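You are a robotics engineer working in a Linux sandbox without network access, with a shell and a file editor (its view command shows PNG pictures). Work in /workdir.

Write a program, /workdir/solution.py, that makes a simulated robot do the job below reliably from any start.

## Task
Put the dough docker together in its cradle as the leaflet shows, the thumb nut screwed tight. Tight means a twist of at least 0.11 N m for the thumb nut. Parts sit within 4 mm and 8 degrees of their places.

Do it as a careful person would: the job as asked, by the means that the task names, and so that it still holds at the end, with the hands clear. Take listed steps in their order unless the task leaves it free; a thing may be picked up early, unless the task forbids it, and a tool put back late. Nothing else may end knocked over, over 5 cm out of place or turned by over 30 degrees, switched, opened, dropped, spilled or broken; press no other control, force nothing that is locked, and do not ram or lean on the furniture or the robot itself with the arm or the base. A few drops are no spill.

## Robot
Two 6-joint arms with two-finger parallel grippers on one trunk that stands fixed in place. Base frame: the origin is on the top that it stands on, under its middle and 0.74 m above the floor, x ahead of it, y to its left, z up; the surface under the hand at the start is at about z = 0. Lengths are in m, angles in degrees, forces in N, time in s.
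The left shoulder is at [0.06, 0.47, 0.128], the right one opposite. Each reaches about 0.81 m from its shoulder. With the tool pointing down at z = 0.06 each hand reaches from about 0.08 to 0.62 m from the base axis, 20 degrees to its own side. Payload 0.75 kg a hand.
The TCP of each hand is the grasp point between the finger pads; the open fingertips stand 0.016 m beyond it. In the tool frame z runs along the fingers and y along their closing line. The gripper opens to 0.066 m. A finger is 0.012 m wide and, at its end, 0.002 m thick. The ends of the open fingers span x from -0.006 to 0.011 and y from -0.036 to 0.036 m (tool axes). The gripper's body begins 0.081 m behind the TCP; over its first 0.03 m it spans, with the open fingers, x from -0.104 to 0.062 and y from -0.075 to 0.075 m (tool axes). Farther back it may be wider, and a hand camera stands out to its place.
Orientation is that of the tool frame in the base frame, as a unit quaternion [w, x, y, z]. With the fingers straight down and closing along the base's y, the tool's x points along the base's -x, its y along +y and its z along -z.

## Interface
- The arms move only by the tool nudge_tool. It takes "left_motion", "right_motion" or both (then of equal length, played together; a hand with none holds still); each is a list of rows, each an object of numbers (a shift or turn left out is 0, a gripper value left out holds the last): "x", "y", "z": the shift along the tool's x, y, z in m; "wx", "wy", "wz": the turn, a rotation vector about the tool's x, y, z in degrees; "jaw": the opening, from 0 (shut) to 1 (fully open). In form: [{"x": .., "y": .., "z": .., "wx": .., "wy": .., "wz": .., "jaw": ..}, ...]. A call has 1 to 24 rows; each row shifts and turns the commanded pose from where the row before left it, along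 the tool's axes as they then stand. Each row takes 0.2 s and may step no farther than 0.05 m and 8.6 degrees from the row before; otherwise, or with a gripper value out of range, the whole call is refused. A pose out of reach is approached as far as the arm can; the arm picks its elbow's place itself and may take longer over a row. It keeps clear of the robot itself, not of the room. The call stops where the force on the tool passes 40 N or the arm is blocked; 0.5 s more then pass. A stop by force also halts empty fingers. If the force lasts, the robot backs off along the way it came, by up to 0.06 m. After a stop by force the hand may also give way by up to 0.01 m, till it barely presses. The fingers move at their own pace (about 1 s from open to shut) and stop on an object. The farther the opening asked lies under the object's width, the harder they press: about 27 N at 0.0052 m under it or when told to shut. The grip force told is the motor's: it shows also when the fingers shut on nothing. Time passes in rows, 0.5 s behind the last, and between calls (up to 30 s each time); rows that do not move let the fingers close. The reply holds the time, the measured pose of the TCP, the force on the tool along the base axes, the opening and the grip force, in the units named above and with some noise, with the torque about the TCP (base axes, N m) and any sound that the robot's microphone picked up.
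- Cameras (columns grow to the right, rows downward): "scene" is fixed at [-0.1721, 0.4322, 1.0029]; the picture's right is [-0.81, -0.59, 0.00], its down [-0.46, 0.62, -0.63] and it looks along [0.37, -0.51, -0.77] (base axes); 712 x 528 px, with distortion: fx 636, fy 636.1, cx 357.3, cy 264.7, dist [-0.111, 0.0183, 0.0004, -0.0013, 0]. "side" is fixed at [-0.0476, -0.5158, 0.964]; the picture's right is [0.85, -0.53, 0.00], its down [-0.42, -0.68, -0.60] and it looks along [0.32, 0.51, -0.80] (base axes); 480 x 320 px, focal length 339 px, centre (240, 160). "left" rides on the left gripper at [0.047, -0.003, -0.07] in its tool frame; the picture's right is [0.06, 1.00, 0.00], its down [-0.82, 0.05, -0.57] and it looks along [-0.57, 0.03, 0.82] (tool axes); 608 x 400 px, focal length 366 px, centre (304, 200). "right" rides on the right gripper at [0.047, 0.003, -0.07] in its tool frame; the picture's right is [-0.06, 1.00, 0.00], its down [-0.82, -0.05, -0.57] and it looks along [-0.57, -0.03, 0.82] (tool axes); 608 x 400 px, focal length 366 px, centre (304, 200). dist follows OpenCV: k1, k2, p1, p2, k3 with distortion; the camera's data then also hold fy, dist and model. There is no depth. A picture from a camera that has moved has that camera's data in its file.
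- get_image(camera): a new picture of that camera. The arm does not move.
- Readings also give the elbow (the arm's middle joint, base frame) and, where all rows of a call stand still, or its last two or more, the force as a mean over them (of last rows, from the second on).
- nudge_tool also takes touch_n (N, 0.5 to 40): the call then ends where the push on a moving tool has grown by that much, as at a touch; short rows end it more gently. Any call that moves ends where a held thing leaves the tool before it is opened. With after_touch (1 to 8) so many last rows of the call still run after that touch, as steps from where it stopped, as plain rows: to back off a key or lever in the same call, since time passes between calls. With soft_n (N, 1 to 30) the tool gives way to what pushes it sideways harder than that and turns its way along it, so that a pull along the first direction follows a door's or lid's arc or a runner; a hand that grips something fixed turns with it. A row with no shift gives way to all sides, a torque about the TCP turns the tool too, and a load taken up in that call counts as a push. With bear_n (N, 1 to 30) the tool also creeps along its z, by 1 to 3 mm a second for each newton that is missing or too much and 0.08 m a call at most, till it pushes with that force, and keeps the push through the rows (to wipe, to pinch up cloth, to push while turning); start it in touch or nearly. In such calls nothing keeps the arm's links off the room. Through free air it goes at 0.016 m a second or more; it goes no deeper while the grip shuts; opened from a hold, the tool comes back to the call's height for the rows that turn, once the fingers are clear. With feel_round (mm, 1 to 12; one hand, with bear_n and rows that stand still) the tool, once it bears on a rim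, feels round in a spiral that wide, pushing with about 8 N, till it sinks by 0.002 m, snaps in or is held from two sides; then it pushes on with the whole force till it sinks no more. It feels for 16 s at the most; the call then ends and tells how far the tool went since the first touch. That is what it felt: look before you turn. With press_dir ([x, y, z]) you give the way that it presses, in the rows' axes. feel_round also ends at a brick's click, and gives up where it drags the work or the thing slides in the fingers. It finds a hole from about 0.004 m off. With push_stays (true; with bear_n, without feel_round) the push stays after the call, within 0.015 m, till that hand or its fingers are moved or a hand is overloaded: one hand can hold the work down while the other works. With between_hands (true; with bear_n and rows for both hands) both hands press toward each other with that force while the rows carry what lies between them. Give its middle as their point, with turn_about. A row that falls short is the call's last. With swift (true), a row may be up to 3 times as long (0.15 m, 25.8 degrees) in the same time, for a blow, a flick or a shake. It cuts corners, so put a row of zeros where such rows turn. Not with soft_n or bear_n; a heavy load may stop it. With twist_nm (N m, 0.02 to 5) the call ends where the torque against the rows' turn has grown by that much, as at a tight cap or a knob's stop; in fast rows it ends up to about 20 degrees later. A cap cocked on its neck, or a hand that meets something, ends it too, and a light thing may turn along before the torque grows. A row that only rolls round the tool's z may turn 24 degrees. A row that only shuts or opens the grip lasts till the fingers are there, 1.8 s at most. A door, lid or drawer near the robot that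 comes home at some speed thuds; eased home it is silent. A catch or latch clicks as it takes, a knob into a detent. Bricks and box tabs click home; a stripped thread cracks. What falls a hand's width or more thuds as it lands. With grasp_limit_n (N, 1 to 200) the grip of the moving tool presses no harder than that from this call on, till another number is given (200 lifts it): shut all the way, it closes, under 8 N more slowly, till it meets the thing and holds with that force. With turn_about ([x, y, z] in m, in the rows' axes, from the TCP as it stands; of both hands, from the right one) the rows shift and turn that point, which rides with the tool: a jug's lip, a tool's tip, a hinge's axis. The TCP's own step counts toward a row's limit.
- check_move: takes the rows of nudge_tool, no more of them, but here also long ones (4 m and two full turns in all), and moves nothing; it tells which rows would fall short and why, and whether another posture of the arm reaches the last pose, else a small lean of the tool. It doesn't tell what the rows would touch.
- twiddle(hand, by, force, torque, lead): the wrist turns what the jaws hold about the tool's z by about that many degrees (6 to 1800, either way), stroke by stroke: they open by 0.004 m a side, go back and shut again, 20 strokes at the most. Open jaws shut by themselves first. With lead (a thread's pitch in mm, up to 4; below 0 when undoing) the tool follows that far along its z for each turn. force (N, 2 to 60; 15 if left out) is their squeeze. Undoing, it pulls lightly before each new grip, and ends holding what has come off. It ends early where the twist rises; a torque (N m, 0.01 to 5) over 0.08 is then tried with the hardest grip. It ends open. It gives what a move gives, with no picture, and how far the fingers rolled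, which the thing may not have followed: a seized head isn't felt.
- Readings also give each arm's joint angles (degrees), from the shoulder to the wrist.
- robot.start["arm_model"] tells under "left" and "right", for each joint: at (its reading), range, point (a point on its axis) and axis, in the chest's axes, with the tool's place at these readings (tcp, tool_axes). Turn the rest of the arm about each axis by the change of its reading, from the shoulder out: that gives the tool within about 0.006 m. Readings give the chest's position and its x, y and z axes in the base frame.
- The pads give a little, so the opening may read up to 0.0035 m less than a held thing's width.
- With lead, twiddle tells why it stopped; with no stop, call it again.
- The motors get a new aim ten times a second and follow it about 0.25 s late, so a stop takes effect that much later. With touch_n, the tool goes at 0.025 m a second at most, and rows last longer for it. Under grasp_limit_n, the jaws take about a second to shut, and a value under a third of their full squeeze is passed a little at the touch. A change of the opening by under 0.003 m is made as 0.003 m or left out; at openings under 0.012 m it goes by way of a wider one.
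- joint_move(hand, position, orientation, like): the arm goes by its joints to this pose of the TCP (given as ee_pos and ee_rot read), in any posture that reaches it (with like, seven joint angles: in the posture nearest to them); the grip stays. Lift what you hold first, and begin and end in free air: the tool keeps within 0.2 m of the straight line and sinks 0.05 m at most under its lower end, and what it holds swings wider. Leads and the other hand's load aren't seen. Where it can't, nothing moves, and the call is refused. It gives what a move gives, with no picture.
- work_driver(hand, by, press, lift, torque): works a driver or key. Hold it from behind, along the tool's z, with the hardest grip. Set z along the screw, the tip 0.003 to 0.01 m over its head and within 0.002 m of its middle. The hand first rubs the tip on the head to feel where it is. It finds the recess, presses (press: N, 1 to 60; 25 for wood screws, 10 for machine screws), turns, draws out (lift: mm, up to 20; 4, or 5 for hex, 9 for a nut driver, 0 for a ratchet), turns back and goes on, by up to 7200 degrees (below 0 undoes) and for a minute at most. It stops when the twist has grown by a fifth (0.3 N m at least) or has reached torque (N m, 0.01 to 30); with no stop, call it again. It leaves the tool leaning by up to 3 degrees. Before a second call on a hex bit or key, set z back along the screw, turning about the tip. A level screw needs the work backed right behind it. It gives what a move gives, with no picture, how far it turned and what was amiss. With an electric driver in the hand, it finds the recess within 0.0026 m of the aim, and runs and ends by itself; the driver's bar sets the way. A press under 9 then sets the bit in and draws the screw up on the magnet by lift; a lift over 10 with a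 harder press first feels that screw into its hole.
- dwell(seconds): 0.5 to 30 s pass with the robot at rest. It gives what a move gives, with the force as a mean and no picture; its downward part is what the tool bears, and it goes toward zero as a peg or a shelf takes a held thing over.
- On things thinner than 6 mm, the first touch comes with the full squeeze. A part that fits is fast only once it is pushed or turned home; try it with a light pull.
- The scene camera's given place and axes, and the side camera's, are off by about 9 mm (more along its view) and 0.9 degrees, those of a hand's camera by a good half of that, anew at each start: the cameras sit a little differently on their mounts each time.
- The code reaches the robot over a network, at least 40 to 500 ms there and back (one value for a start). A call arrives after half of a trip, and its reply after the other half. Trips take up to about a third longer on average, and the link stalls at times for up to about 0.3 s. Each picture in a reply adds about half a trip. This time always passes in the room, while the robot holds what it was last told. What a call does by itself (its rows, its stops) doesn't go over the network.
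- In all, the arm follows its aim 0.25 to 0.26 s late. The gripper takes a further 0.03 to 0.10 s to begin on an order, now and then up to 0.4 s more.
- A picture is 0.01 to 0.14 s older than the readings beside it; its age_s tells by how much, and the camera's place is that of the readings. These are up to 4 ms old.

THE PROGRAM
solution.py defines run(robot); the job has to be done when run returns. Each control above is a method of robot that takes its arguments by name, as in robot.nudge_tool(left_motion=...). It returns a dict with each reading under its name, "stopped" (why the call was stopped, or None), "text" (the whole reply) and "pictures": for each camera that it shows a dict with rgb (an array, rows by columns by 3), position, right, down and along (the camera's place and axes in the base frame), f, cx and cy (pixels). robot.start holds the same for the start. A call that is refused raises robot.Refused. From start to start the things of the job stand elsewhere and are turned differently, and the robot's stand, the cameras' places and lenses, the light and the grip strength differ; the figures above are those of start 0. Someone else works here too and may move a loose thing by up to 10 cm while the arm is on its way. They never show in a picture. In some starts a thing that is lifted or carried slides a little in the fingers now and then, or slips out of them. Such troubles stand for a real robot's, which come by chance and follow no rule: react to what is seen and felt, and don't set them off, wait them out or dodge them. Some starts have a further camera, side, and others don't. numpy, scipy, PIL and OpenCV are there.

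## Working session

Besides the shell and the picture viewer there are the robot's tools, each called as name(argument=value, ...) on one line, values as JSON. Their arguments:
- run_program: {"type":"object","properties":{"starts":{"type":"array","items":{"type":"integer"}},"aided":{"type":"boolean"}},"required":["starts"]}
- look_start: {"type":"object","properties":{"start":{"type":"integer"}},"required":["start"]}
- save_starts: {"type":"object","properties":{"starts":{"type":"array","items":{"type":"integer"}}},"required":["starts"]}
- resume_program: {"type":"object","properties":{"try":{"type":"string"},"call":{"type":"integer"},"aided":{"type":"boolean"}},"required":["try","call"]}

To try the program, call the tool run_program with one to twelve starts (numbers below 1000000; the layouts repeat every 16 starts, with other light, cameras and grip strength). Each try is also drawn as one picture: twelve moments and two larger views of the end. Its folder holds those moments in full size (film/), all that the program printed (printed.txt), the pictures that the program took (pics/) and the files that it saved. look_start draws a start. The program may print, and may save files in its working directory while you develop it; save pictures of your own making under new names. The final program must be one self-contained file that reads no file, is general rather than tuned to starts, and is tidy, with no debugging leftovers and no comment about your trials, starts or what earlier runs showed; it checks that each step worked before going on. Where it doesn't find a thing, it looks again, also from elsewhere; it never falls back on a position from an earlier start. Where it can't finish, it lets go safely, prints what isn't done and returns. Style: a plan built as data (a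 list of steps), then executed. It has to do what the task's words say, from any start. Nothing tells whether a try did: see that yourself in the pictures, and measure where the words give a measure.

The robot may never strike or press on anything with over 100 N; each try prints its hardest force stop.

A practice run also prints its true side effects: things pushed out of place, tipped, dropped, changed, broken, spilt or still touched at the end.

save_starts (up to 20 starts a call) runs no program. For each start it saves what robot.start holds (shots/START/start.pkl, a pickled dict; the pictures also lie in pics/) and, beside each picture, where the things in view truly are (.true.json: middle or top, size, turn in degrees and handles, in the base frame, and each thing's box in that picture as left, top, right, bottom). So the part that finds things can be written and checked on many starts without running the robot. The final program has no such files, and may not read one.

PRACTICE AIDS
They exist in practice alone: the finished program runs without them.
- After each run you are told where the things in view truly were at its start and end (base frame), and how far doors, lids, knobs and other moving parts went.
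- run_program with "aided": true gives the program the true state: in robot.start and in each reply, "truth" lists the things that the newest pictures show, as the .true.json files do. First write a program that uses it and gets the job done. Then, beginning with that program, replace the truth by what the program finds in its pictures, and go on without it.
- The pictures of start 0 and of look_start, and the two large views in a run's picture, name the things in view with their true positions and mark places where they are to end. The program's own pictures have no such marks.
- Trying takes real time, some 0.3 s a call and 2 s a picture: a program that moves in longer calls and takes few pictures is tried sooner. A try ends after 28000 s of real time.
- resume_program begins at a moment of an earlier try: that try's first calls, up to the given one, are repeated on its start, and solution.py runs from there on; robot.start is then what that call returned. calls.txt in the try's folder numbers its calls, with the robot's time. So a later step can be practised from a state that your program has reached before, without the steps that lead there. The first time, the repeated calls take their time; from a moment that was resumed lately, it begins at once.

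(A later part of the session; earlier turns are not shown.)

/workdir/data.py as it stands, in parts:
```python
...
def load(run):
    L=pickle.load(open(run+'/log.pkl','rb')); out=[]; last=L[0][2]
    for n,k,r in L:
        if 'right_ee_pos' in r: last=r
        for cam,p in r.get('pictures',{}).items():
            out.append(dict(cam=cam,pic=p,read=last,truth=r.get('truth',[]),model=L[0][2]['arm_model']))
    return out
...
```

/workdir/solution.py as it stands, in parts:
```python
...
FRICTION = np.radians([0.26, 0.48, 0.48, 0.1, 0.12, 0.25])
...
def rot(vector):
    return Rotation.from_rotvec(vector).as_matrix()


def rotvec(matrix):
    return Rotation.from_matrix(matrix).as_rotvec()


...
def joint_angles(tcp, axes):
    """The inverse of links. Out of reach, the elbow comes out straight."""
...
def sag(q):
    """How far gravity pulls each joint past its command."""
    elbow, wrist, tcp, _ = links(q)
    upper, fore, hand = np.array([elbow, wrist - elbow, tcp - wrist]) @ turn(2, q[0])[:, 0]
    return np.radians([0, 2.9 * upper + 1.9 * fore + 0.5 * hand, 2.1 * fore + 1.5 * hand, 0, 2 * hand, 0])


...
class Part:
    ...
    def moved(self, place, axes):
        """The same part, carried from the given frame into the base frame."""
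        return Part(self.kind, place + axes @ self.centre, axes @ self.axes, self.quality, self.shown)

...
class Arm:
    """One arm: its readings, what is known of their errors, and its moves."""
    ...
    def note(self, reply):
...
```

run_program(starts=[0,2,3,5,11,12,15,6], aided=true)

```text
start 0: the program ran to its end; ended at 1344 s after 711 calls; force stops 0; side effects: none; picture: runs/013_start0/film.png
truly, at the start (base frame, m): end bush middle [0.136, -0.032, 0.005], turned 54.0 degrees; pin wheel middle [0.156, 0.085, 0.017], turned 90.0 degrees; wheel spacer middle [0.132, -0.276, 0.005], turned -88.0 degrees; pin wheel middle [0.305, 0.065, 0.019], turned -69.0 degrees; wheel spacer middle [0.229, -0.062, 0.019], turned -172.0 degrees; pin wheel middle [0.444, 0.086, 0.019], turned -80.0 degrees; wheel spacer middle [0.216, -0.236, 0.019], turned -42.0 degrees; pin wheel middle [0.191, -0.341, 0.019], turned -128.0 degrees; wheel spacer middle [0.381, -0.294, 0.019], turned -92.0 degrees; pin wheel middle [0.318, -0.349, 0.019], turned -60.0 degrees; wheel spacer middle [0.438, -0.006, 0.019], turned -124.0 degrees; pin wheel middle [0.449, -0.327, 0.019], turned 86.0 degrees; end bush middle [0.365, -0.023, 0.019], turned 29.0 degrees; thumb nut middle [0.397, -0.214, 0.023], turned -86.0 degrees; docker frame middle [0.331, -0.14, 0.095], turned -90.0 degrees; napkin middle [0.311, -0.608, 0.02], its own corners [[0.301, -0.514, 0.0], [0.172, -0.622, 0.023], [0.398, -0.751, 0.0], [0.419, -0.629, 0.005]], 40% lying open
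truly, at the end (base frame, m): end bush middle [0.236, -0.139, 0.038], turned 97.0 degrees; pin wheel middle [0.236, -0.138, 0.107], turned 1.0 degrees; wheel spacer middle [0.236, -0.138, 0.097], turned -87.0 degrees; pin wheel middle [0.236, -0.138, 0.068], turned -89.0 degrees; wheel spacer middle [0.236, -0.139, 0.058], turned -161.0 degrees; pin wheel middle [0.236, -0.138, 0.147], turned -89.0 degrees; wheel spacer middle [0.236, -0.138, 0.078], turned -31.0 degrees; pin wheel middle [0.235, -0.139, 0.048], turned -117.0 degrees; wheel spacer middle [0.236, -0.138, 0.117], turned -55.0 degrees; pin wheel middle [0.236, -0.138, 0.088], turned -27.0 degrees; wheel spacer middle [0.236, -0.138, 0.137], turned -103.0 degrees; pin wheel middle [0.236, -0.138, 0.127], turned 151.0 degrees; end bush middle [0.236, -0.138, 0.157], turned 17.0 degrees; thumb nut middle [0.236, -0.138, 0.173], turned 71.0 degrees; napkin middle [0.311, -0.608, 0.02], its own corners [[0.301, -0.514, 0.0], [0.172, -0.622, 0.023], [0.398, -0.751, 0.0], [0.419, -0.629, 0.005]], 40% lying open; docker frame middle [0.331, -0.139, 0.095], turned -90.0 degrees
The dough docker is assembled.

start 2: the program ran to its end; ended at 9366 s after 3482 calls; force stops 0; side effects: none; picture: runs/013_start2/film.png
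truly, at the start (base frame, m): end bush middle [0.23, -0.094, 0.019], turned -16.0 degrees; pin wheel middle [0.226, 0.16, 0.019], turned -149.0 degrees; wheel spacer middle [0.162, -0.126, 0.005], turned 115.0 degrees; pin wheel middle [0.355, 0.115, 0.019], turned -69.0 degrees; wheel spacer middle [0.284, -0.203, 0.019], turned -140.0 degrees; pin wheel middle [0.374, 0.027, 0.019], turned -73.0 degrees; wheel spacer middle [0.303, 0.041, 0.019], turned -53.0 degrees; pin wheel middle [0.239, -0.393, 0.01], turned -65.0 degrees; wheel spacer middle [0.495, -0.235, 0.019], turned 78.0 degrees; pin wheel middle [0.443, -0.173, 0.019], turned -1.0 degrees; wheel spacer middle [0.531, -0.045, 0.005], turned -61.0 degrees; pin wheel middle [0.349, -0.251, 0.019], turned -155.0 degrees; end bush middle [0.339, -0.146, 0.019], turned 13.0 degrees; thumb nut middle [0.499, 0.027, 0.023], turned 151.0 degrees; docker frame middle [0.381, -0.09, 0.095], turned -90.0 degrees; docker board middle [0.355, -0.09, 0.054], turned -90.0 degrees
truly, at the end (base frame, m): end bush middle [0.285, -0.09, 0.038], turned 163.0 degrees; pin wheel middle [0.285, -0.09, 0.147], turned -148.0 degrees; wheel spacer middle [0.285, -0.09, 0.078], turned 97.0 degrees; pin wheel middle [0.285, -0.091, 0.088], turned -117.0 degrees; wheel spacer middle [0.285, -0.09, 0.058], turned -122.0 degrees; pin wheel middle [0.285, -0.09, 0.107], turned 31.0 degrees; wheel spacer middle [0.285, -0.09, 0.097], turned -58.0 degrees; pin wheel middle [0.285, -0.09, 0.127], turned 92.0 degrees; wheel spacer middle [0.285, -0.09, 0.117], turned 111.0 degrees; pin wheel middle [0.285, -0.09, 0.068], turned -30.0 degrees; wheel spacer middle [0.285, -0.091, 0.137], turned -4.0 degrees; pin wheel middle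 [0.285, -0.091, 0.048], turned -152.0 degrees; end bush middle [0.285, -0.09, 0.157], turned -35.0 degrees; thumb nut middle [0.285, -0.09, 0.173], turned -100.0 degrees; napkin middle [0.361, -0.558, 0.02], its own corners [[0.351, -0.464, 0.0], [0.222, -0.572, 0.023], [0.448, -0.701, 0.0], [0.469, -0.579, 0.005]], 40% lying open; docker frame middle [0.381, -0.09, 0.095], turned -90.0 degrees
thread part 2, a wheel: the fingers did not close on the wheel
thread part 8, a wheel: the fingers do not get down round the wheel
thread part 8, a wheel: the wheel does not go down the axle
thread part 8, a wheel: the wheel does not go down the axle
thread part 8, a wheel: the wheel does not go down the axle
thread part 8, a wheel: the fingers do not get down round the wheel
thread part 8, a wheel: the wheel does not look the same twice
thread part 8, a wheel: the fingers do not get down round the wheel
thread part 8, a wheel: the wheel does not go down the axle
thread part 8, a wheel: the wheel does not go down the axle
thread part 10, a wheel: the fingers do not get down round the wheel
thread part 11, a spacer: no spacer that can be grasped was found
thread part 11, a spacer: no spacer that can be grasped was found
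thread part 11, a spacer: the spacer does not go down the axle
thread part 11, a spacer: the spacer does not go down the axle
thread part 11, a spacer: the spacer does not go down the axle
thread part 12, a wheel: the wheel does not go down the axle
thread part 12, a wheel: the wheel does not go down the axle
thread part 12, a wheel: the wheel does not go down the axle
thread part 12, a wheel: the wheel does not go down the axle
thread part 12, a wheel: the fingers do not get down round the wheel
thread part 12, a wheel: the fingers do not get down round the wheel
thread part 12, a wheel: the fingers do not get down round the wheel
thread part 12, a wheel: the fingers do not get down round the wheel
thread part 12, a wheel: the right arm stopped: stopped in row 5 (right hand): the held thing left the tool; the commanded pose is now the measured one
The dough docker is assembled.

start 3: the program ran to its end; ended at 1339 s after 751 calls; force stops 0; side effects: none; picture: runs/013_start3/film.png
truly, at the start (base frame, m): end bush middle [0.141, -0.152, 0.005], turned 64.0 degrees; pin wheel middle [0.195, 0.102, 0.019], turned -39.0 degrees; wheel spacer middle [0.153, -0.071, 0.01], turned 89.0 degrees; pin wheel middle [0.305, 0.065, 0.019], turned -69.0 degrees; wheel spacer middle [0.281, -0.08, 0.019], turned 106.0 degrees; pin wheel middle [0.375, -0.041, 0.019], turned 126.0 degrees; wheel spacer middle [0.266, -0.214, 0.019], turned 172.0 degrees; pin wheel middle [0.203, -0.327, 0.019], turned 176.0 degrees; wheel spacer middle [0.478, -0.046, 0.005], turned 21.0 degrees; pin wheel middle [0.3, -0.324, 0.019], turned 151.0 degrees; wheel spacer middle [0.449, -0.339, 0.019], turned -48.0 degrees; pin wheel middle [0.389, -0.268, 0.019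], turned 87.0 degrees; end bush middle [0.374, -0.184, 0.019], turned -49.0 degrees; thumb nut middle [0.465, -0.192, 0.014], turned 90.0 degrees; docker frame middle [0.331, -0.14, 0.095], turned -90.0 degrees; napkin middle [0.311, -0.608, 0.02], its own corners [[0.301, -0.515, 0.0], [0.172, -0.622, 0.023], [0.397, -0.751, 0.0], [0.419, -0.629, 0.005]], 40% lying open
truly, at the end (base frame, m): end bush middle [0.235, -0.139, 0.038], turned -46.0 degrees; pin wheel middle [0.236, -0.138, 0.147], turned 119.0 degrees; wheel spacer middle [0.236, -0.139, 0.097], turned -10.0 degrees; pin wheel middle [0.236, -0.139, 0.127], turned 89.0 degrees; wheel spacer middle [0.235, -0.139, 0.058], turned -120.0 degrees; pin wheel middle [0.235, -0.14, 0.048], turned 117.0 degrees; wheel spacer middle [0.236, -0.139, 0.078], turned 168.0 degrees; pin wheel middle [0.235, -0.139, 0.068], turned 179.0 degrees; wheel spacer middle [0.236, -0.139, 0.117], turned -116.0 degrees; pin wheel middle [0.235, -0.139, 0.088], turned 150.0 degrees; wheel spacer middle [0.236, -0.138, 0.137], turned -8.0 degrees; pin wheel middle [0.236, -0.139, 0.107], turned 119.0 degrees; end bush middle [0.236, -0.138, 0.157], turned -86.0 degrees; thumb nut middle [0.236, -0.138, 0.173], turned -69.0 degrees; napkin middle [0.311, -0.608, 0.02], its own corners [[0.301, -0.515, 0.0], [0.172, -0.622, 0.023], [0.397, -0.751, 0.0], [0.419, -0.629, 0.005]], 40% lying open; docker frame middle [0.331, -0.14, 0.095], turned -91.0 degrees
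thread part 7, a spacer: the spacer is not where it was
thread part 7, a spacer: the spacer is not where it was
thread part 7, a spacer: the spacer is not where it was
thread part 7, a spacer: the spacer does not look the same twice
thread part 7, a spacer: the spacer cannot be grasped
thread part 7, a spacer: the spacer is not where it was
The dough docker is assembled.

start 5: the program ran to its end; ended at 1287 s after 760 calls; force stops 0; side effects: none; picture: runs/013_start5/film.png
truly, at the start (base frame, m): end bush middle [0.254, -0.091, 0.019], turned -173.0 degrees; pin wheel middle [0.19, 0.15, 0.011], turned -132.0 degrees; wheel spacer middle [0.214, -0.069, 0.019], turned -174.0 degrees; pin wheel middle [0.4, 0.072, 0.019], turned -90.0 degrees; wheel spacer middle [0.296, 0.017, 0.019], turned 11.0 degrees; pin wheel middle [0.495, 0.138, 0.019], turned 167.0 degrees; wheel spacer middle [0.296, 0.06, 0.019], turned 94.0 degrees; pin wheel middle [0.341, -0.337, 0.012], turned 136.0 degrees; wheel spacer middle [0.339, -0.163, 0.019], turned -132.0 degrees; pin wheel middle [0.355, -0.245, 0.019], turned -27.0 degrees; wheel spacer middle [0.381, -0.093, 0.019], turned -6.0 degrees; pin wheel middle [0.469, -0.223, 0.019], turned 103.0 degrees; end bush middle [0.453, 0.002, 0.019], turned 68.0 degrees; thumb nut middle [0.492, -0.113, 0.023], turned 103.0 degrees; docker frame middle [0.381, -0.04, 0.095], turned -90.0 degrees; docker board middle [0.355, -0.04, 0.054], turned -90.0 degrees
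truly, at the end (base frame, m): end bush middle [0.285, -0.039, 0.038], turned -56.0 degrees; pin wheel middle [0.285, -0.039, 0.068], turned -60.0 degrees; wheel spacer middle [0.285, -0.039, 0.058], turned 171.0 degrees; pin wheel middle [0.285, -0.039, 0.048], turned -152.0 degrees; wheel spacer middle [0.285, -0.039, 0.137], turned -118.0 degrees; pin wheel middle [0.285, -0.039, 0.127], turned 121.0 degrees; wheel spacer middle [0.285, -0.039, 0.078], turned -151.0 degrees; pin wheel middle [0.285, -0.039, 0.147], turned -60.0 degrees; wheel spacer middle [0.285, -0.039, 0.117], turned -121.0 degrees; pin wheel middle [0.285, -0.039, 0.088], turned -28.0 degrees; wheel spacer middle [0.285, -0.039, 0.097], turned -17.0 degrees; pin wheel middle [0.285, -0.039, 0.107], turned 151.0 degrees; end bush middle [0.285, -0.039, 0.157], turned 150.0 degrees; thumb nut middle [0.285, -0.039, 0.173], turned -123.0 degrees; napkin middle [0.361, -0.508, 0.02], its own corners [[0.351, -0.414, 0.0], [0.222, -0.522, 0.023], [0.448, -0.651, 0.0], [0.469, -0.529, 0.005]], 40% lying open
thread part 3, a spacer: the spacer is not where it was
thread part 13, a bush: the bush does not go down the axle
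The dough docker is assembled.

start 11: the program ran to its end; ended at 1307 s after 796 calls; force stops 0; side effects: none; picture: runs/013_start11/film.png
truly, at the start (base frame, m): end bush middle [0.165, 0.012, 0.005], turned -91.0 degrees; pin wheel middle [0.224, 0.191, 0.019], turned 109.0 degrees; wheel spacer middle [0.19, 0.123, 0.005], turned -146.0 degrees; pin wheel middle [0.472, 0.117, 0.019], turned -163.0 degrees; wheel spacer middle [0.334, 0.106, 0.019], turned 101.0 degrees; pin wheel middle [0.494, 0.196, 0.019], turned -88.0 degrees; wheel spacer middle [0.289, 0.223, 0.019], turned -176.0 degrees; pin wheel middle [0.254, -0.251, 0.019], turned 162.0 degrees; wheel spacer middle [0.436, -0.036, 0.019], turned 55.0 degrees; pin wheel middle [0.374, -0.195, 0.019], turned -132.0 degrees; wheel spacer middle [0.352, 0.055, 0.019], turned 101.0 degrees; pin wheel middle [0.478, -0.176, 0.019], turned -20.0 degrees; end bush middle [0.494, -0.052, 0.019], turned 143.0 degrees; thumb nut middle [0.364, 0.168, 0.023], turned -106.0 degrees; docker frame middle [0.381, 0.01, 0.095], turned -90.0 degrees; docker board middle [0.355, 0.01, 0.054], turned -90.0 degrees
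truly, at the end (base frame, m): end bush middle [0.286, 0.01, 0.038], turned -77.0 degrees; pin wheel middle [0.285, 0.01, 0.048], turned 120.0 degrees; wheel spacer middle [0.286, 0.009, 0.097], turned -180.0 degrees; pin wheel middle [0.286, 0.009, 0.068], turned -177.0 degrees; wheel spacer middle [0.286, 0.009, 0.078], turned 91.0 degrees; pin wheel middle [0.286, 0.008, 0.147], turned -107.0 degrees; wheel spacer middle [0.286, 0.008, 0.137], turned -170.0 degrees; pin wheel middle [0.286, 0.008, 0.107], turned -173.0 degrees; wheel spacer middle [0.286, 0.008, 0.117], turned 56.0 degrees; pin wheel middle [0.286, 0.009, 0.088], turned -53.0 degrees; wheel spacer middle [0.286, 0.009, 0.058], turned 114.0 degrees; pin wheel middle [0.286, 0.009, 0.127], turned 37.0 degrees; end bush middle [0.286, 0.008, 0.157], turned -177.0 degrees; thumb nut middle [0.286, 0.008, 0.173], turned -164.0 degrees; napkin middle [0.361, -0.458, 0.02], its own corners [[0.351, -0.364, 0.0], [0.222, -0.472, 0.023], [0.448, -0.601, 0.0], [0.469, -0.479, 0.005]], 40% lying open
The dough docker is assembled.

start 12: the program ran to its end; ended at 1761 s after 1024 calls; force stops 0; side effects: none; picture: runs/013_start12/film.png
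truly, at the start (base frame, m): end bush middle [0.221, -0.243, 0.019], turned 85.0 degrees; pin wheel middle [0.295, -0.081, 0.019], turned 83.0 degrees; wheel spacer middle [0.164, -0.166, 0.005], turned -113.0 degrees; pin wheel middle [0.358, 0.011, 0.019], turned 135.0 degrees; wheel spacer middle [0.282, -0.183, 0.019], turned -62.0 degrees; pin wheel middle [0.481, 0.083, 0.019], turned 36.0 degrees; wheel spacer middle [0.244, 0.138, 0.019], turned -68.0 degrees; pin wheel middle [0.226, -0.379, 0.019], turned 24.0 degrees; wheel spacer middle [0.438, -0.006, 0.019], turned -96.0 degrees; pin wheel middle [0.355, -0.345, 0.019], turned -27.0 degrees; wheel spacer middle [0.477, -0.014, 0.019], turned -69.0 degrees; pin wheel middle [0.479, -0.332, 0.019], turned 116.0 degrees; end bush middle [0.473, -0.09, 0.019], turned -8.0 degrees; thumb nut middle [0.479, -0.223, 0.023], turned 12.0 degrees; docker frame middle [0.381, -0.14, 0.095], turned -90.0 degrees; docker board middle [0.355, -0.14, 0.054], turned -90.0 degrees
truly, at the end (base frame, m): end bush middle [0.286, -0.14, 0.038], turned 99.0 degrees; pin wheel middle [0.286, -0.139, 0.048], turned 0.0 degrees; wheel spacer middle [0.286, -0.139, 0.078], turned -117.0 degrees; pin wheel middle [0.286, -0.139, 0.068], turned 119.0 degrees; wheel spacer middle [0.286, -0.139, 0.058], turned 19.0 degrees; pin wheel middle [0.286, -0.14, 0.127], turned 1.0 degrees; wheel spacer middle [0.286, -0.139, 0.137], turned -76.0 degrees; pin wheel middle [0.286, -0.139, 0.088], turned 31.0 degrees; wheel spacer middle [0.286, -0.139, 0.097], turned -117.0 degrees; pin wheel middle [0.286, -0.14, 0.147], turned -29.0 degrees; wheel spacer middle [0.286, -0.139, 0.117], turned -106.0 degrees; pin wheel middle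 [0.285, -0.14, 0.107], turned 150.0 degrees; end bush middle [0.286, -0.139, 0.157], turned 153.0 degrees; thumb nut middle [0.286, -0.139, 0.173], turned 28.0 degrees; napkin middle [0.361, -0.608, 0.02], its own corners [[0.351, -0.514, 0.0], [0.222, -0.622, 0.023], [0.448, -0.751, 0.0], [0.469, -0.629, 0.005]], 40% lying open; docker frame middle [0.381, -0.14, 0.095], turned -90.0 degrees
thread part 1, a bush: the bush is not where it was
thread part 6, a wheel: the wheel is not where it was
thread part 11, a spacer: the fingers do not get down round the spacer
thread part 11, a spacer: the fingers do not get down round the spacer
thread part 11, a spacer: the fingers do not get down round the spacer
thread part 11, a spacer: the fingers do not get down round the spacer
thread part 11, a spacer: the fingers do not get down round the spacer
thread part 11, a spacer: the fingers do not get down round the spacer
thread part 11, a spacer: the fingers do not get down round the spacer
The dough docker is assembled.

start 15: the program ran to its end; ended at 1491 s after 840 calls; force stops 0; side effects: none; picture: runs/013_start15/film.png
truly, at the start (base frame, m): end bush middle [0.169, -0.024, 0.005], turned 132.0 degrees; pin wheel middle [0.305, 0.228, 0.019], turned 2.0 degrees; wheel spacer middle [0.245, -0.074, 0.019], turned 134.0 degrees; pin wheel middle [0.35, 0.094, 0.019], turned -19.0 degrees; wheel spacer middle [0.271, 0.044, 0.019], turned -163.0 degrees; pin wheel middle [0.456, 0.163, 0.019], turned 34.0 degrees; wheel spacer middle [0.201, 0.183, 0.011], turned 93.0 degrees; pin wheel middle [0.382, -0.342, 0.01], turned -42.0 degrees; wheel spacer middle [0.497, 0.052, 0.019], turned 32.0 degrees; pin wheel middle [0.368,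 -0.232, 0.019], turned 2.0 degrees; wheel spacer middle [0.444, 0.026, 0.019], turned -177.0 degrees; pin wheel middle [0.451, -0.128, 0.019], turned -149.0 degrees; end bush middle [0.445, 0.075, 0.019], turned -6.0 degrees; thumb nut middle [0.382, 0.003, 0.023], turned -19.0 degrees; docker frame middle [0.381, -0.04, 0.095], turned -90.0 degrees; docker board middle [0.355, -0.04, 0.054], turned -90.0 degrees
truly, at the end (base frame, m): end bush middle [0.285, -0.039, 0.038], turned 80.0 degrees; pin wheel middle [0.285, -0.039, 0.127], turned -29.0 degrees; wheel spacer middle [0.285, -0.039, 0.058], turned -32.0 degrees; pin wheel middle [0.284, -0.039, 0.048], turned -115.0 degrees; wheel spacer middle [0.285, -0.039, 0.078], turned -159.0 degrees; pin wheel middle [0.285, -0.039, 0.107], turned 2.0 degrees; wheel spacer middle [0.285, -0.039, 0.137], turned 2.0 degrees; pin wheel middle [0.285, -0.039, 0.147], turned 120.0 degrees; wheel spacer middle [0.285, -0.039, 0.117], turned -25.0 degrees; pin wheel middle [0.284, -0.039, 0.088], turned 1.0 degrees; pin wheel middle [0.284, -0.039, 0.068], turned -179.0 degrees; end bush middle [0.285, -0.039, 0.157], turned -171.0 degrees; thumb nut middle [0.284, -0.039, 0.173], turned 103.0 degrees; napkin middle [0.361, -0.508, 0.02], its own corners [[0.351, -0.414, 0.0], [0.222, -0.522, 0.023], [0.448, -0.651, 0.0], [0.469, -0.529, 0.005]], 40% lying open
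thread part 1, a bush: the bush is not where it was
thread part 1, a bush: the bush is not where it was
The dough docker is assembled.

start 6: the program ran to its end; ended at 1552 s after 788 calls; force stops 0; side effects: none; picture: runs/013_start6/film.png
truly, at the start (base frame, m): end bush middle [0.168, 0.106, 0.005], turned -150.0 degrees; pin wheel middle [0.214, 0.247, 0.016], turned -118.0 degrees; wheel spacer middle [0.167, -0.09, 0.005], turned 71.0 degrees; pin wheel middle [0.355, 0.165, 0.019], turned -69.0 degrees; wheel spacer middle [0.309, -0.122, 0.019], turned -31.0 degrees; pin wheel middle [0.445, 0.165, 0.019], turned -55.0 degrees; wheel spacer middle [0.276, 0.021, 0.019], turned -150.0 degrees; pin wheel middle [0.38, -0.349, 0.005], turned -148.0 degrees; wheel spacer middle [0.4, 0.033, 0.019], turned -169.0 degrees; pin wheel middle [0.355, -0.245, 0.019], turned -27.0 degrees; wheel spacer middle [0.343, 0.003, 0.019], turned -155.0 degrees; pin wheel middle [0.454, -0.196, 0.019], turned 144.0 degrees; end bush middle [0.42, -0.109, 0.019], turned -51.0 degrees; thumb nut middle [0.47, -0.108, 0.023], turned -113.0 degrees; docker frame middle [0.381, -0.04, 0.095], turned -90.0 degrees; docker board middle [0.355, -0.04, 0.054], turned -90.0 degrees
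truly, at the end (base frame, m): end bush middle [0.286, -0.038, 0.157], turned -40.0 degrees; pin wheel middle [0.286, -0.038, 0.127], turned -88.0 degrees; pin wheel middle [0.285, -0.039, 0.048], turned -118.0 degrees; wheel spacer middle [0.286, -0.038, 0.097], turned -18.0 degrees; pin wheel middle [0.285, -0.038, 0.107], turned -88.0 degrees; wheel spacer middle [0.285, -0.039, 0.058], turned 134.0 degrees; pin wheel middle [0.286, -0.038, 0.147], turned -149.0 degrees; wheel spacer middle [0.286, -0.038, 0.137], turned 139.0 degrees; pin wheel middle [0.285, -0.039, 0.068], turned -28.0 degrees; wheel spacer middle [0.285, -0.039, 0.078], turned -169.0 degrees; pin wheel middle [0.285, -0.038, 0.088], turned 154.0 degrees; end bush middle [0.285, -0.039, 0.038], turned -88.0 degrees; thumb nut middle [0.285, -0.038, 0.173], turned 9.0 degrees; napkin middle [0.361, -0.508, 0.02], its own corners [[0.351, -0.414, 0.0], [0.222, -0.522, 0.023], [0.448, -0.651, 0.0], [0.469, -0.529, 0.005]], 40% lying open
thread part 10, a wheel: the wheel is not where it was
thread part 13, a bush: the fingers do not get down round the bush
The dough docker is assembled.
```

```bash
cd /workdir; grep -h "tip \[" runs/013_*/log.txt | awk '{print $8,$9,$10,$11,$12}' | sort -n | awk 'NR%8==1' | head -20; echo; head -4 runs/013_start2/log.txt | cut -c1-330; sed -n '/THREAD 2 /,/THREAD 3/p' runs/013_start2/log.txt | cut -c1-140 | head -30;  sed -n '/THREAD 8 /,/THREAD 9/p' runs/013_start2/log.txt | cut -c1-140 | head -110
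```

```text
0.723 1.000 [0.65, 0.78, 0.83]
0.753 1.000 [0.88, 0.79, 0.59]
0.770 1.000 [0.79, 0.73, 0.78]
0.778 1.000 [0.85, 0.68, 0.81]
0.789 0.973 [0.82, 0.72, 0.84]
0.799 1.000 [0.75, 0.78, 0.86]
0.809 1.000 [0.82, 0.8, 0.8]
0.816 1.000 [0.87, 0.77, 0.81]
0.820 0.974 [0.9, 0.72, 0.83]
0.823 1.000 [0.88, 0.69, 0.89]
0.831 1.000 [0.84, 0.76, 0.9]
0.841 1.000 [0.81, 0.8, 0.91]
0.850 1.000 [0.84, 0.85, 0.85]
0.863 1.000 [0.89, 0.88, 0.83]
0.873 1.000 [0.91, 0.84, 0.89]
0.887 1.000 [0.91, 0.9, 0.85]

  38   100s survey foot [285.6 -90.1 0.0] yaw 0.050 q 0.549 [([0.381, -0.09, 0.095], 0)]
  38   100s left [-0.1 -0.1 0.0 0.3 -0.2 1.9] [-1.2 0.2 -0.8] [0.2 0.5 0.1] [1.5 2.6 3.8]
  38   100s right [-0.7 -0.1 -0.1 1.7 1.0 -0.6] [1.2 -0.2 -0.0] [-0.1 -0.1 -0.0] [4.5 3.6 -4.6]
  38   100s loose w(374,28)0.96 s(495,-234)0.94 s(531,-45)0.91 n(498,27)0.94 w(355,115)0.96 s(302,41)0.98 w(226,160)0.96 s(284,-202)0.98 s(162,-125)0.93 b(338,-145)0.99 w(349,-250)0.98 w(443,-172)0.97 w(238,-392)0.93 b(230,-93)0.94
  78   199s === THREAD 2 wheel
  81   209s sight right [373.8 27.6 19.5] q 0.894 [-0.0 0.0] err[-0.2 0.6 0.5] tilt 0 yaw -73.0 cost 1.640 lean 0
  83   211s sight right [373.5 27.8 19.6] q 0.842 [-0.0 0.0] err[-0.5 0.8 0.6] tilt 0 yaw -73.0 cost 1.640 lean 0
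  87   218s settle [-0.2 0.2 1.0] 4
  88   220s   line [-1.4 -1.4 1.6] F [-1.0 -3.6 -0.8]
  91   225s settle [0.1 0.2 -4.8] 3
  93   228s TROUBLE the fingers did not close on the wheel
  93   228s RECOVER [([0.381, -0.09, 0.095], 1)]
  94   230s === THREAD 2 wheel
  97   240s sight right [347.9 -250.6 20.7] q 0.844 [0.0 -0.0] err[-1.1 0.4 1.7] tilt 0 yaw -155.0 cost 0.011 lean 0
  99   243s sight right [347.9 -250.5 20.5] q 0.847 [0.0 -0.0] err[-1.1 0.5 1.5] tilt 0 yaw -155.0 cost 0.011 lean 0
 101   247s settle [0.9 -0.1 -0.4] 2
 102   249s   line [-0.1 -0.2 0.9] F [0.6 0.2 0.2]
 102   249s settle [0.2 -0.1 -0.9] 0
 104   252s   line [0.8 0.0 -0.3] F [0.8 -0.1 -1.3]
 105   252s held [3.0 -0.0 12.8] [0.2 -0.3] q 0.871 w 53.600
 111   267s held [2.7 -0.1 13.1] [0.4 -0.3] q 0.821 w 53.600
 111   267s tip [284.3 -87.2 175.1] q 0.790 1.000 [0.79, 0.78, 0.81] off [0.4 0.8] [([0.381, -0.09, 0.095], 1)]
 115   274s settle [-0.4 -0.6 1.3] 3
 116   274s held [3.1 -0.0 12.6] [0.2 -0.2] q 0.832 w 53.600
 117   276s   line [1.3 0.4 1.9] F [0.6 1.9 0.1]
 118   278s   line [0.5 0.4 2.9] F [0.9 1.8 1.0]
 119   280s   line [0.4 0.0 0.5] F [0.1 0.6 0.3]
 120   283s   line [0.2 0.2 3.4] F [0.6 -0.3 0.3]
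 121   285s   line [-0.6 -1.6 2.7] F [0.2 0.2 -0.4]
 122   288s   line [0.5 -0.6 2.7] F [0.2 0.7 0.3]
 127   296s on_stack [284.5 -88.6 48.8] 0.925 -3 err[-1.5 0.4 0.8] tilt 1 yaw -153.0 [([0.381, -0.089, 0.095], 1)]
 127   296s === THREAD 3 spacer
 337   696s === THREAD 8 wheel
 340   706s sight right [375.1 28.3 19.9] q 0.855 [-0.0 0.0] err[0.1 0.3 0.9] tilt 0 yaw -77.0 cost 1.721 lean 0
 342   708s sight right [375.0 28.5 19.8] q 0.853 [-0.0 0.0] err[-0.0 0.5 0.8] tilt 0 yaw -77.0 cost 1.724 lean 0
 349   720s settle [-0.5 0.5 -1.5] 7
 350   722s   line [1.7 1.9 6.8] F [1.1 0.8 0.8]
 350   722s TROUBLE the fingers do not get down round the wheel
 350   722s RECOVER [([0.381, -0.088, 0.095], 2)]
 351   724s === THREAD 8 wheel
 357   744s sight left [225.4 160.3 18.8] q 0.808 [-0.0 0.0] err[-0.6 0.3 -0.2] tilt 0 yaw -149.0 cost 2.566 lean 0
 360   748s sight left [225.7 160.3 18.7] q 0.819 [-0.0 0.0] err[-0.3 0.3 -0.3] tilt 0 yaw -149.0 cost 2.593 lean 0
 364   755s settle [-0.6 -0.9 0.3] 3
 365   757s   line [-0.1 -0.7 1.1] F [0.4 1.4 -0.8]
 368   762s settle [0.0 0.3 -0.4] 3
 370   765s   line [0.4 -1.0 -1.0] F [-0.1 -1.1 0.5]
 371   765s held [3.3 0.1 12.5] [0.1 0.1] q 0.829 w 53.700
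 373   770s held [3.1 0.1 12.8] [-0.4 0.1] q 0.867 w 53.600
 374   773s   line [2.1 -0.0 2.0] F [0.0 -0.4 -0.7]
 375   775s   line [1.7 0.4 1.0] F [-1.1 1.2 0.2]
 377   778s   line [1.3 0.2 -1.8] F [0.8 -1.4 -0.4]
 378   778s laid [251.8 37.3 19.0] 1
 383   798s sight right [251.7 37.7 19.3] q 0.846 [-0.0 -0.0] err[-0.3 0.7 0.3] tilt 0 yaw -135.0 cost 0.032 lean 0
 385   801s sight right [251.7 37.8 19.1] q 0.843 [-0.0 0.0] err[-0.3 0.8 0.1] tilt 0 yaw -135.0 cost 0.034 lean 0
 391   812s settle [0.4 -0.1 -1.5] 6
 392   814s   line [-0.2 -0.3 2.3] F [-1.0 -3.9 -1.0]
 395   818s settle [-0.6 0.2 -3.5] 3
 397   822s   line [-0.1 -0.1 -6.5] F [0.4 -0.5 -0.2]
 398   822s held [5.3 -0.3 15.9] [1.0 -0.3] q 0.841 w 53.400
 404   835s held [5.3 -0.3 15.8] [1.0 -0.1] q 0.813 w 53.400
 404   835s tip [283.8 -80.7 175.0] q 0.794 1.000 [0.79, 0.8, 0.8] off [-0.1 7.3] [([0.381, -0.088, 0.095], 2)]
 412   849s settle [-0.5 0.3 -1.5] 7
 413   849s held [5.6 -0.3 15.4] [1.2 -0.4] q 0.823 w 53.400
 414   851s   line [0.7 2.5 3.4] F [2.0 2.7 1.5]
 415   854s   line [0.5 1.5 8.2] F [1.1 0.5 2.0]
 415   854s TROUBLE the wheel does not go down the axle
 416   855s RECOVER [([0.381, -0.088, 0.095], 2)]
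 417   856s === THREAD 8 wheel
 423   868s held [5.4 -0.3 15.7] [2.4 -0.2] q 0.818 w 53.400
 423   868s tip [283.8 -82.1 175.6] q 0.752 0.966 [0.79, 0.76, 0.7] off [-0.2 5.8] [([0.381, -0.089, 0.095], 2)]
 434   886s settle [-0.6 0.1 -2.1] 10
 435   886s held [5.5 -0.3 15.5] [2.5 -0.1] q 0.836 w 53.400
 436   889s   line [-0.1 0.4 1.0] F [-1.1 -0.4 -1.7]
 437   891s   line [0.4 1.2 2.5] F [-0.1 0.4 -0.7]
 438   893s   line [0.3 1.7 2.7] F [0.8 2.1 1.8]
 439   895s   line [-0.3 1.1 7.5] F [0.4 0.0 0.4]
 439   895s TROUBLE the wheel does not go down the axle
 440   897s RECOVER [([0.381, -0.089, 0.095], 2)]
 441   898s === THREAD 8 wheel
 447   910s held [5.4 -0.3 15.7] [2.8 -0.1] q 0.828 w 53.400
 447   910s tip [283.6 -81.1 175.7] q 0.789 0.973 [0.82, 0.72, 0.84] off [-0.3 6.8] [([0.381, -0.088, 0.095], 2)]
 452   919s settle [0.0 0.3 -1.8] 4
 453   919s held [5.4 -0.3 15.7] [2.8 -0.4] q 0.832 w 53.400
 454   922s   line [0.4 1.1 2.2] F [1.4 1.2 0.0]
 455   923s   line [0.6 1.3 5.8] F [-0.7 0.2 2.0]
 456   926s   line [0.3 1.3 10.5] F [0.3 -1.6 2.1]
 456   926s TROUBLE the wheel does not go down the axle
 457   927s RECOVER [([0.381, -0.088, 0.095], 2)]
 461   934s held [5.3 -0.3 15.8] [3.6 -0.1] q 0.841 w 53.400
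 462   937s   line [1.3 -0.0 6.4] F [-1.4 -4.1 0.3]
 463   939s   line [1.8 0.9 7.8] F [0.5 -1.1 0.1]
 465   942s   line [0.2 0.7 0.1] F [0.4 0.3 -0.4]
 466   942s laid [289.3 26.6 19.0] 1
 506  1044s === THREAD 8 wheel
 510  1057s on_stack None None None None [([0.381, -0.088, 0.095], 3)]
 512  1062s on_stack None None None None [([0.381, -0.088, 0.095], 3)]
 514  1067s on_stack None None None None [([0.381, -0.088, 0.095], 3)]
 517  1074s sight right [289.5 26.5 19.3] q 0.847 [-0.0 0.0] err[-0.5 0.5 0.3] tilt 0 yaw -121.0 cost 0.027 lean 0
 520  1078s sight right [289.2 26.3 19.1] q 0.850 [0.0 -0.0] err[-0.8 0.3 0.1] tilt 0 yaw -121.0 cost 0.026 lean 0
 529  1093s settle [-1.2 0.8 -1.9] 8
 530  1095s   line [1.5 4.5 6.3] F [1.3 1.9 1.2]
 530  1095s TROUBLE the fingers do not get down round the wheel
 530  1095s RECOVER [([0.381, -0.088, 0.095], 3)]
 531  1097s === THREAD 8 wheel
 535  1107s sight right [375.2 28.5 19.9] q 0.824 [-0.0 0.0] err[0.2 0.5 0.9] tilt 0 yaw -77.0 cost 3.253 lean 0
 542  1132s sight left [374.8 28.2 19.6] q 0.798 [-0.0 0.0] err[-0.2 0.2 0.6] tilt 0 yaw -77.0 cost 2.203 lean 0
 549  1156s sight right [375.0 28.7 19.9] q 0.809 [-0.0 0.0] err[0.0 0.7 0.9] tilt 0 yaw -77.0 cost 3.252 lean 0
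 556  1180s sight left [374.6 28.3 19.8] q 0.807 [-0.0 0.0] err[-0.4 0.3 0.8] tilt 0 yaw -77.0 cost 2.209 lean 0
 563  1204s sight right [375.1 28.6 19.9] q 0.818 [-0.0 0.0] err[0.1 0.6 0.9] tilt 0 yaw -77.0 cost 3.252 lean 0
 570  1229s sight left [374.6 28.3 19.6] q 0.746 [-0.0 0.0] err[-0.4 0.3 0.6] tilt 0 yaw -77.0 cost 2.209 lean 0
 570  1229s TROUBLE the wheel does not look the same twice
 570  1229s RECOVER [([0.381, -0.088, 0.095], 3)]
 570  1229s === THREAD 8 wheel
 576  1251s sight right [289.3 26.1 19.7] q 0.882 [0.0 -0.0] err[-0.7 0.1 0.7] tilt 0 yaw -121.0 cost 0.026 lean 0
 579  1255s sight right [289.3 26.2 19.4] q 0.869 [-0.0 0.0] err[-0.7 0.2 0.4] tilt 0 yaw -121.0 cost 0.026 lean 0
 587  1268s settle [-0.5 0.5 -2.0] 7
 588  1270s   line [1.4 2.9 4.8] F [0.5 1.4 0.2]
 588  1270s TROUBLE the fingers do not get down round the wheel
 588  1270s RECOVER [([0.381, -0.088, 0.095], 3)]
 589  1272s === THREAD 8 wheel
 593  1282s sight right [374.7 28.6 20.1] q 0.806 [-0.0 0.0] err[-0.3 0.6 1.1] tilt 0 yaw -77.0 cost 3.252 lean 0
 600  1307s sight left [374.8 28.5 19.8] q 0.814 [-0.0 0.0] err[-0.2 0.5 0.8] tilt 0 yaw -77.0 cost 2.752 lean 0
 603  1311s sight left [374.9 28.6 19.6] q 0.834 [-0.0 -0.0] err[-0.1 0.6 0.6] tilt 0 yaw -77.0 cost 2.753 lean 0
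 607  1317s settle [-0.2 0.9 -0.6] 3
 608  1319s   line [-0.7 0.6 1.9] F [-0.7 0.6 0.1]
 611  1324s settle [-0.5 -0.5 0.7] 3
 613  1328s   line [-0.4 -0.2 -6.2] F [-0.2 -1.1 0.0]
 614  1328s held [3.3 0.1 11.8] [0.3 -0.0] q 0.802 w 53.900
 616  1334s held [3.1 0.1 12.2] [-0.1 0.4] q 0.871 w 53.900
 617  1337s   line [1.5 0.1 -1.7] F [0.8 0.4 -0.7]
 618  1339s   line [1.3 -0.9 -2.0] F [-0.3 -0.5 -0.1]
 620  1342s   line [0.1 -0.4 -4.4] F [0.8 -1.6 0.4]
 621  1342s laid [151.3 24.0 5.0] 1
 627  1365s sight right [151.8 23.7 4.1] q 0.832 [-0.0 0.0] err[-0.2 0.7 -0.9] tilt 0 yaw 0.0 cost 0.318 lean 0
 630  1368s sight right [151.5 24.2 3.8] q 0.849 [-0.0 0.0] err[-0.5 1.2 -1.2] tilt 0 yaw 0.0 cost 0.320 lean 0
 636  1378s settle [-0.8 0.1 -1.8] 5
 637  1381s   line [1.1 2.9 3.1] F [0.5 2.0 -0.1]
 638  1382s settle [0.1 -0.1 -0.5] 1
 640  1386s   line [-0.3 -0.9 -3.4] F [0.1 -0.2 -0.3]
 641  1386s held [4.0 -0.1 14.7] [0.5 -0.3] q 0.825 w 53.600
 647  1399s held [4.3 -0.1 14.3] [0.6 -0.0] q 0.820 w 53.600
 647  1399s tip [283.6 -80.9 175.2] q 0.784 1.000 [0.81, 0.8, 0.78] off [-2.3 8.8] [([0.381, -0.088, 0.095], 2)]
```

```bash
cd /workdir && export OMP_NUM_THREADS=1 OPENBLAS_NUM_THREADS=1; ls -ld --time-style=full-iso runs/013_*/log.txt | awk '{print $7,$9}'; ls -l --time-style=full-iso runs/013_start0/solution.py | awk '{print $7}'; cat > t41.py <<'E'
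"""commanded joint paths and where the joints came to rest"""
from lib import *
def moves(run):
    L=pickle.load(open(run+'/log.pkl','rb')); rb=types.SimpleNamespace(start=L[0][2]); out=[]
    arms={h:Arm(rb,h) for h in('left','right')}; aim={}
    for i,(n,k,r) in enumerate(L[1:],1):
        if 'refused' in r: continue
        before={h:a.q.copy() for h,a in arms.items()}
        if n=='get_image':
            h=k['camera']; a=arms[h]; p=r['pictures'][h]; ax=rot(rotvec(np.column_stack([p['right'],p['down'],p['along']])))@a.camera_axes.T
            a.reading_offsets.append(a.read_place-(np.array(p['position'])-ax@a.camera_place)); continue
        for a in arms.values(): a.note(r)
        if n=='joint_move':
            w,x,y,z=k['orientation']; aim[k['hand']]=(np.array(k['position'])-arms[k['hand']].shoulder,Rotation.from_quat([x,y,z,w]).as_matrix()); continue
        for h,a in arms.items():
            rows=k.get(h+'_motion')
            if not rows or h not in aim: continue
            p,R=aim[h]; Q=[joint_angles(p,R)]
            for row in rows:
                p=p+R@[row.get(c,0) for c in 'xyz']; R=R@rot(np.radians([row.get(c,0) for c in('wx','wy','wz')])); Q.append(joint_angles(p,R))
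            aim[h]=(p,R)
            if r['stopped']: del aim[h]; continue
            out.append(dict(i=i,t=r['t'],side=h,Q=np.array(Q),q0=before[h],q1=a.q.copy(),width=a.width,F=a.force,rows=rows))
    return out
if __name__=='__main__':
    for run in sys.argv[1:]:
        M=moves(run); pickle.dump(M,open(run+'/moves.pkl','wb'))
        for h in('right',):
            m=[x for x in M if x['side']==h and len(x['Q'])>3 and x['rows'][-2]=={'x':0.0}]
            for lo,hi in((0,400),(400,800),(800,1300),(1300,1e9)):
                mm=[x for x in m if lo<x['t']<=hi]
                if len(mm)<20: continue
                push=np.array([x['Q'][-2]-x['Q'][-1] for x in mm]); lag=np.array([x['Q'][-2]+sag(x['Q'][-1])-x['q1'] for x in mm]); moved=np.array([x['q1']-x['q0'] for x in mm]); s=''
                for j in range(6):
                    v=[np.degrees(lag[(push[:,j]*d>0.9*FRICTION[j])&(moved[:,j]*d>0.002),j]) for d in(1,-1)]
                    s+=' | f%.2f b%+.2f s%.2f'%((np.median(v[0])-np.median(v[1]))/2,(np.median(v[0])+np.median(v[1]))/2,np.mean([1.48*np.median(abs(u-np.median(u))) for u in v]))
                print(run[-7:],int(lo),s)
E
python t41.py runs/013_* 2>/dev/null
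```

```text
23:12:32.348733319 runs/013_start0/log.txt
23:05:51.522366456 runs/013_start11/log.txt
23:09:03.057456028 runs/013_start12/log.txt
23:09:55.381458235 runs/013_start15/log.txt
00:56:50.561728817 runs/013_start2/log.txt
23:08:25.321618512 runs/013_start3/log.txt
23:01:54.467032111 runs/013_start5/log.txt
23:12:08.674385116 runs/013_start6/log.txt
22:26:20.707100708
_start0 0  | f0.27 b+0.08 s0.12 | f0.58 b+0.19 s0.18 | f0.51 b-0.32 s0.22 | f-0.07 b-0.16 s0.05 | f0.14 b+0.13 s0.16 | f0.14 b+0.06 s0.17
_start0 400  | f0.31 b-0.12 s0.13 | f0.61 b+0.33 s0.15 | f0.60 b-0.29 s0.20 | f0.01 b-0.13 s0.09 | f0.18 b+0.04 s0.23 | f0.22 b-0.04 s0.17
_start0 800  | f0.31 b-0.23 s0.10 | f0.65 b+0.44 s0.20 | f0.57 b-0.16 s0.20 | f0.03 b-0.04 s0.07 | f0.18 b-0.15 s0.27 | f0.28 b-0.12 s0.14
start11 400  | fnan b+nan snan | f0.70 b-0.04 s0.17 | f0.40 b+0.07 s0.13 | f0.06 b-0.03 s0.15 | f0.20 b+0.01 s0.15 | f0.24 b+0.08 s0.20
start12 0  | f0.32 b-0.01 s0.12 | f0.57 b-0.17 s0.22 | f0.54 b+0.39 s0.32 | f0.27 b+0.13 s0.19 | f0.15 b-0.32 s0.30 | f0.35 b-0.40 s0.42
start12 400  | f0.35 b-0.05 s0.15 | f0.80 b-0.25 s0.25 | f0.60 b+0.78 s0.38 | f0.14 b-0.05 s0.10 | f0.18 b-0.80 s0.26 | f0.28 b-0.48 s0.25
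start12 800  | f0.30 b+0.16 s0.19 | f0.79 b-0.68 s0.26 | f0.28 b+1.59 s0.48 | f0.06 b-0.15 s0.14 | f0.09 b-1.30 s0.29 | f0.28 b-0.16 s0.22
start12 1300  | f0.36 b+0.03 s0.13 | f0.77 b-0.58 s0.26 | f0.45 b+1.40 s0.49 | f0.10 b-0.26 s0.16 | f0.13 b-1.28 s0.16 | f0.31 b-0.13 s0.24
start15 0  | f0.29 b-0.02 s0.09 | f0.78 b-0.02 s0.15 | f0.46 b-0.14 s0.21 | f0.13 b+0.09 s0.04 | f0.13 b+0.06 s0.17 | f0.27 b-0.08 s0.18
start15 400  | f0.22 b-0.20 s0.11 | f0.64 b+0.04 s0.17 | f0.52 b-0.37 s0.25 | f0.05 b+0.01 s0.06 | f0.14 b+0.31 s0.19 | f0.26 b-0.15 s0.17
start15 800  | f0.29 b-0.11 s0.16 | f0.69 b+0.33 s0.27 | f0.47 b-0.79 s0.36 | f0.05 b-0.01 s0.07 | f0.16 b+0.56 s0.21 | f0.35 b-0.18 s0.19
start15 1300  | f0.27 b-0.33 s0.09 | f0.49 b+0.61 s0.08 | f0.38 b-0.78 s0.20 | f0.12 b-0.14 s0.07 | f0.03 b+0.53 s0.14 | f0.26 b-0.42 s0.13
_start2 0  | f0.26 b+0.11 s0.06 | f0.75 b-0.12 s0.16 | f0.62 b+0.30 s0.21 | f0.03 b-0.01 s0.10 | f0.18 b-0.31 s0.26 | f0.27 b+0.07 s0.13
_start2 400  | f0.32 b+0.23 s0.03 | f0.77 b-0.32 s0.18 | f0.53 b+0.74 s0.28 | f0.01 b-0.22 s0.09 | f0.11 b-0.60 s0.19 | f0.27 b+0.29 s0.24
_start2 800  | fnan b+nan snan | f0.73 b-0.59 s0.23 | f0.54 b+1.28 s0.39 | f0.05 b-0.22 s0.07 | f0.09 b-0.99 s0.27 | f0.23 b+0.14 s0.15
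_start2 1300  | f0.38 b+0.15 s0.12 | f0.77 b-0.56 s0.54 | f0.82 b+0.76 s0.71 | f0.06 b+0.07 s0.13 | f0.16 b-0.45 s0.40 | f0.22 b-0.05 s0.33
_start3 0  | f0.26 b-0.02 s0.08 | f0.61 b-0.25 s0.22 | f0.46 b+0.27 s0.16 | f0.08 b+0.15 s0.13 | f0.15 b-0.02 s0.14 | f0.19 b+0.22 s0.12
_start3 400  | f0.23 b-0.00 s0.10 | f0.58 b-0.05 s0.17 | f0.38 b-0.20 s0.23 | f0.20 b+0.27 s0.35 | f0.08 b+0.29 s0.24 | f0.30 b+0.16 s0.16
_start3 800  | f0.25 b-0.27 s0.10 | f0.54 b+0.12 s0.22 | f0.54 b-0.51 s0.46 | f0.13 b+0.21 s0.11 | f0.17 b+0.45 s0.26 | f0.25 b+0.17 s0.11
_start5 0  | f0.21 b+0.09 s0.09 | f0.73 b+0.06 s0.20 | f0.53 b-0.10 s0.25 | f0.08 b+0.11 s0.12 | f0.13 b+0.00 s0.15 | f0.37 b+0.11 s0.19
_start5 400  | f0.20 b+0.22 s0.07 | f0.75 b-0.21 s0.16 | f0.49 b+0.41 s0.22 | f0.05 b+0.04 s0.18 | f0.08 b-0.38 s0.30 | f0.25 b+0.07 s0.14
_start5 800  | f0.20 b+0.23 s0.14 | f0.92 b-0.03 s0.22 | f0.68 b+0.42 s0.31 | f0.14 b+0.00 s0.18 | f0.15 b-0.45 s0.28 | f0.29 b+0.08 s0.19
_start6 0  | f0.35 b-0.03 s0.05 | f0.79 b-0.04 s0.13 | f0.44 b-0.09 s0.34 | f0.13 b+0.03 s0.03 | f0.17 b+0.16 s0.15 | f0.29 b+0.08 s0.12
_start6 400  | f0.32 b+0.09 s0.04 | f0.79 b-0.29 s0.18 | f0.55 b+0.26 s0.28 | f0.03 b-0.10 s0.12 | f0.12 b-0.02 s0.23 | f0.26 b+0.06 s0.08
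_start6 800  | f0.23 b+0.04 s0.08 | f0.80 b-0.31 s0.15 | f0.54 b+0.53 s0.33 | f0.05 b-0.14 s0.17 | f0.11 b-0.23 s0.28 | f0.25 b+0.10 s0.11
_start6 1300  | f0.37 b-0.09 s0.09 | f0.44 b-0.05 s0.17 | f0.53 b+0.47 s0.28 | f0.08 b-0.21 s0.07 | f0.10 b+0.02 s0.22 | f0.31 b+0.07 s0.18
```

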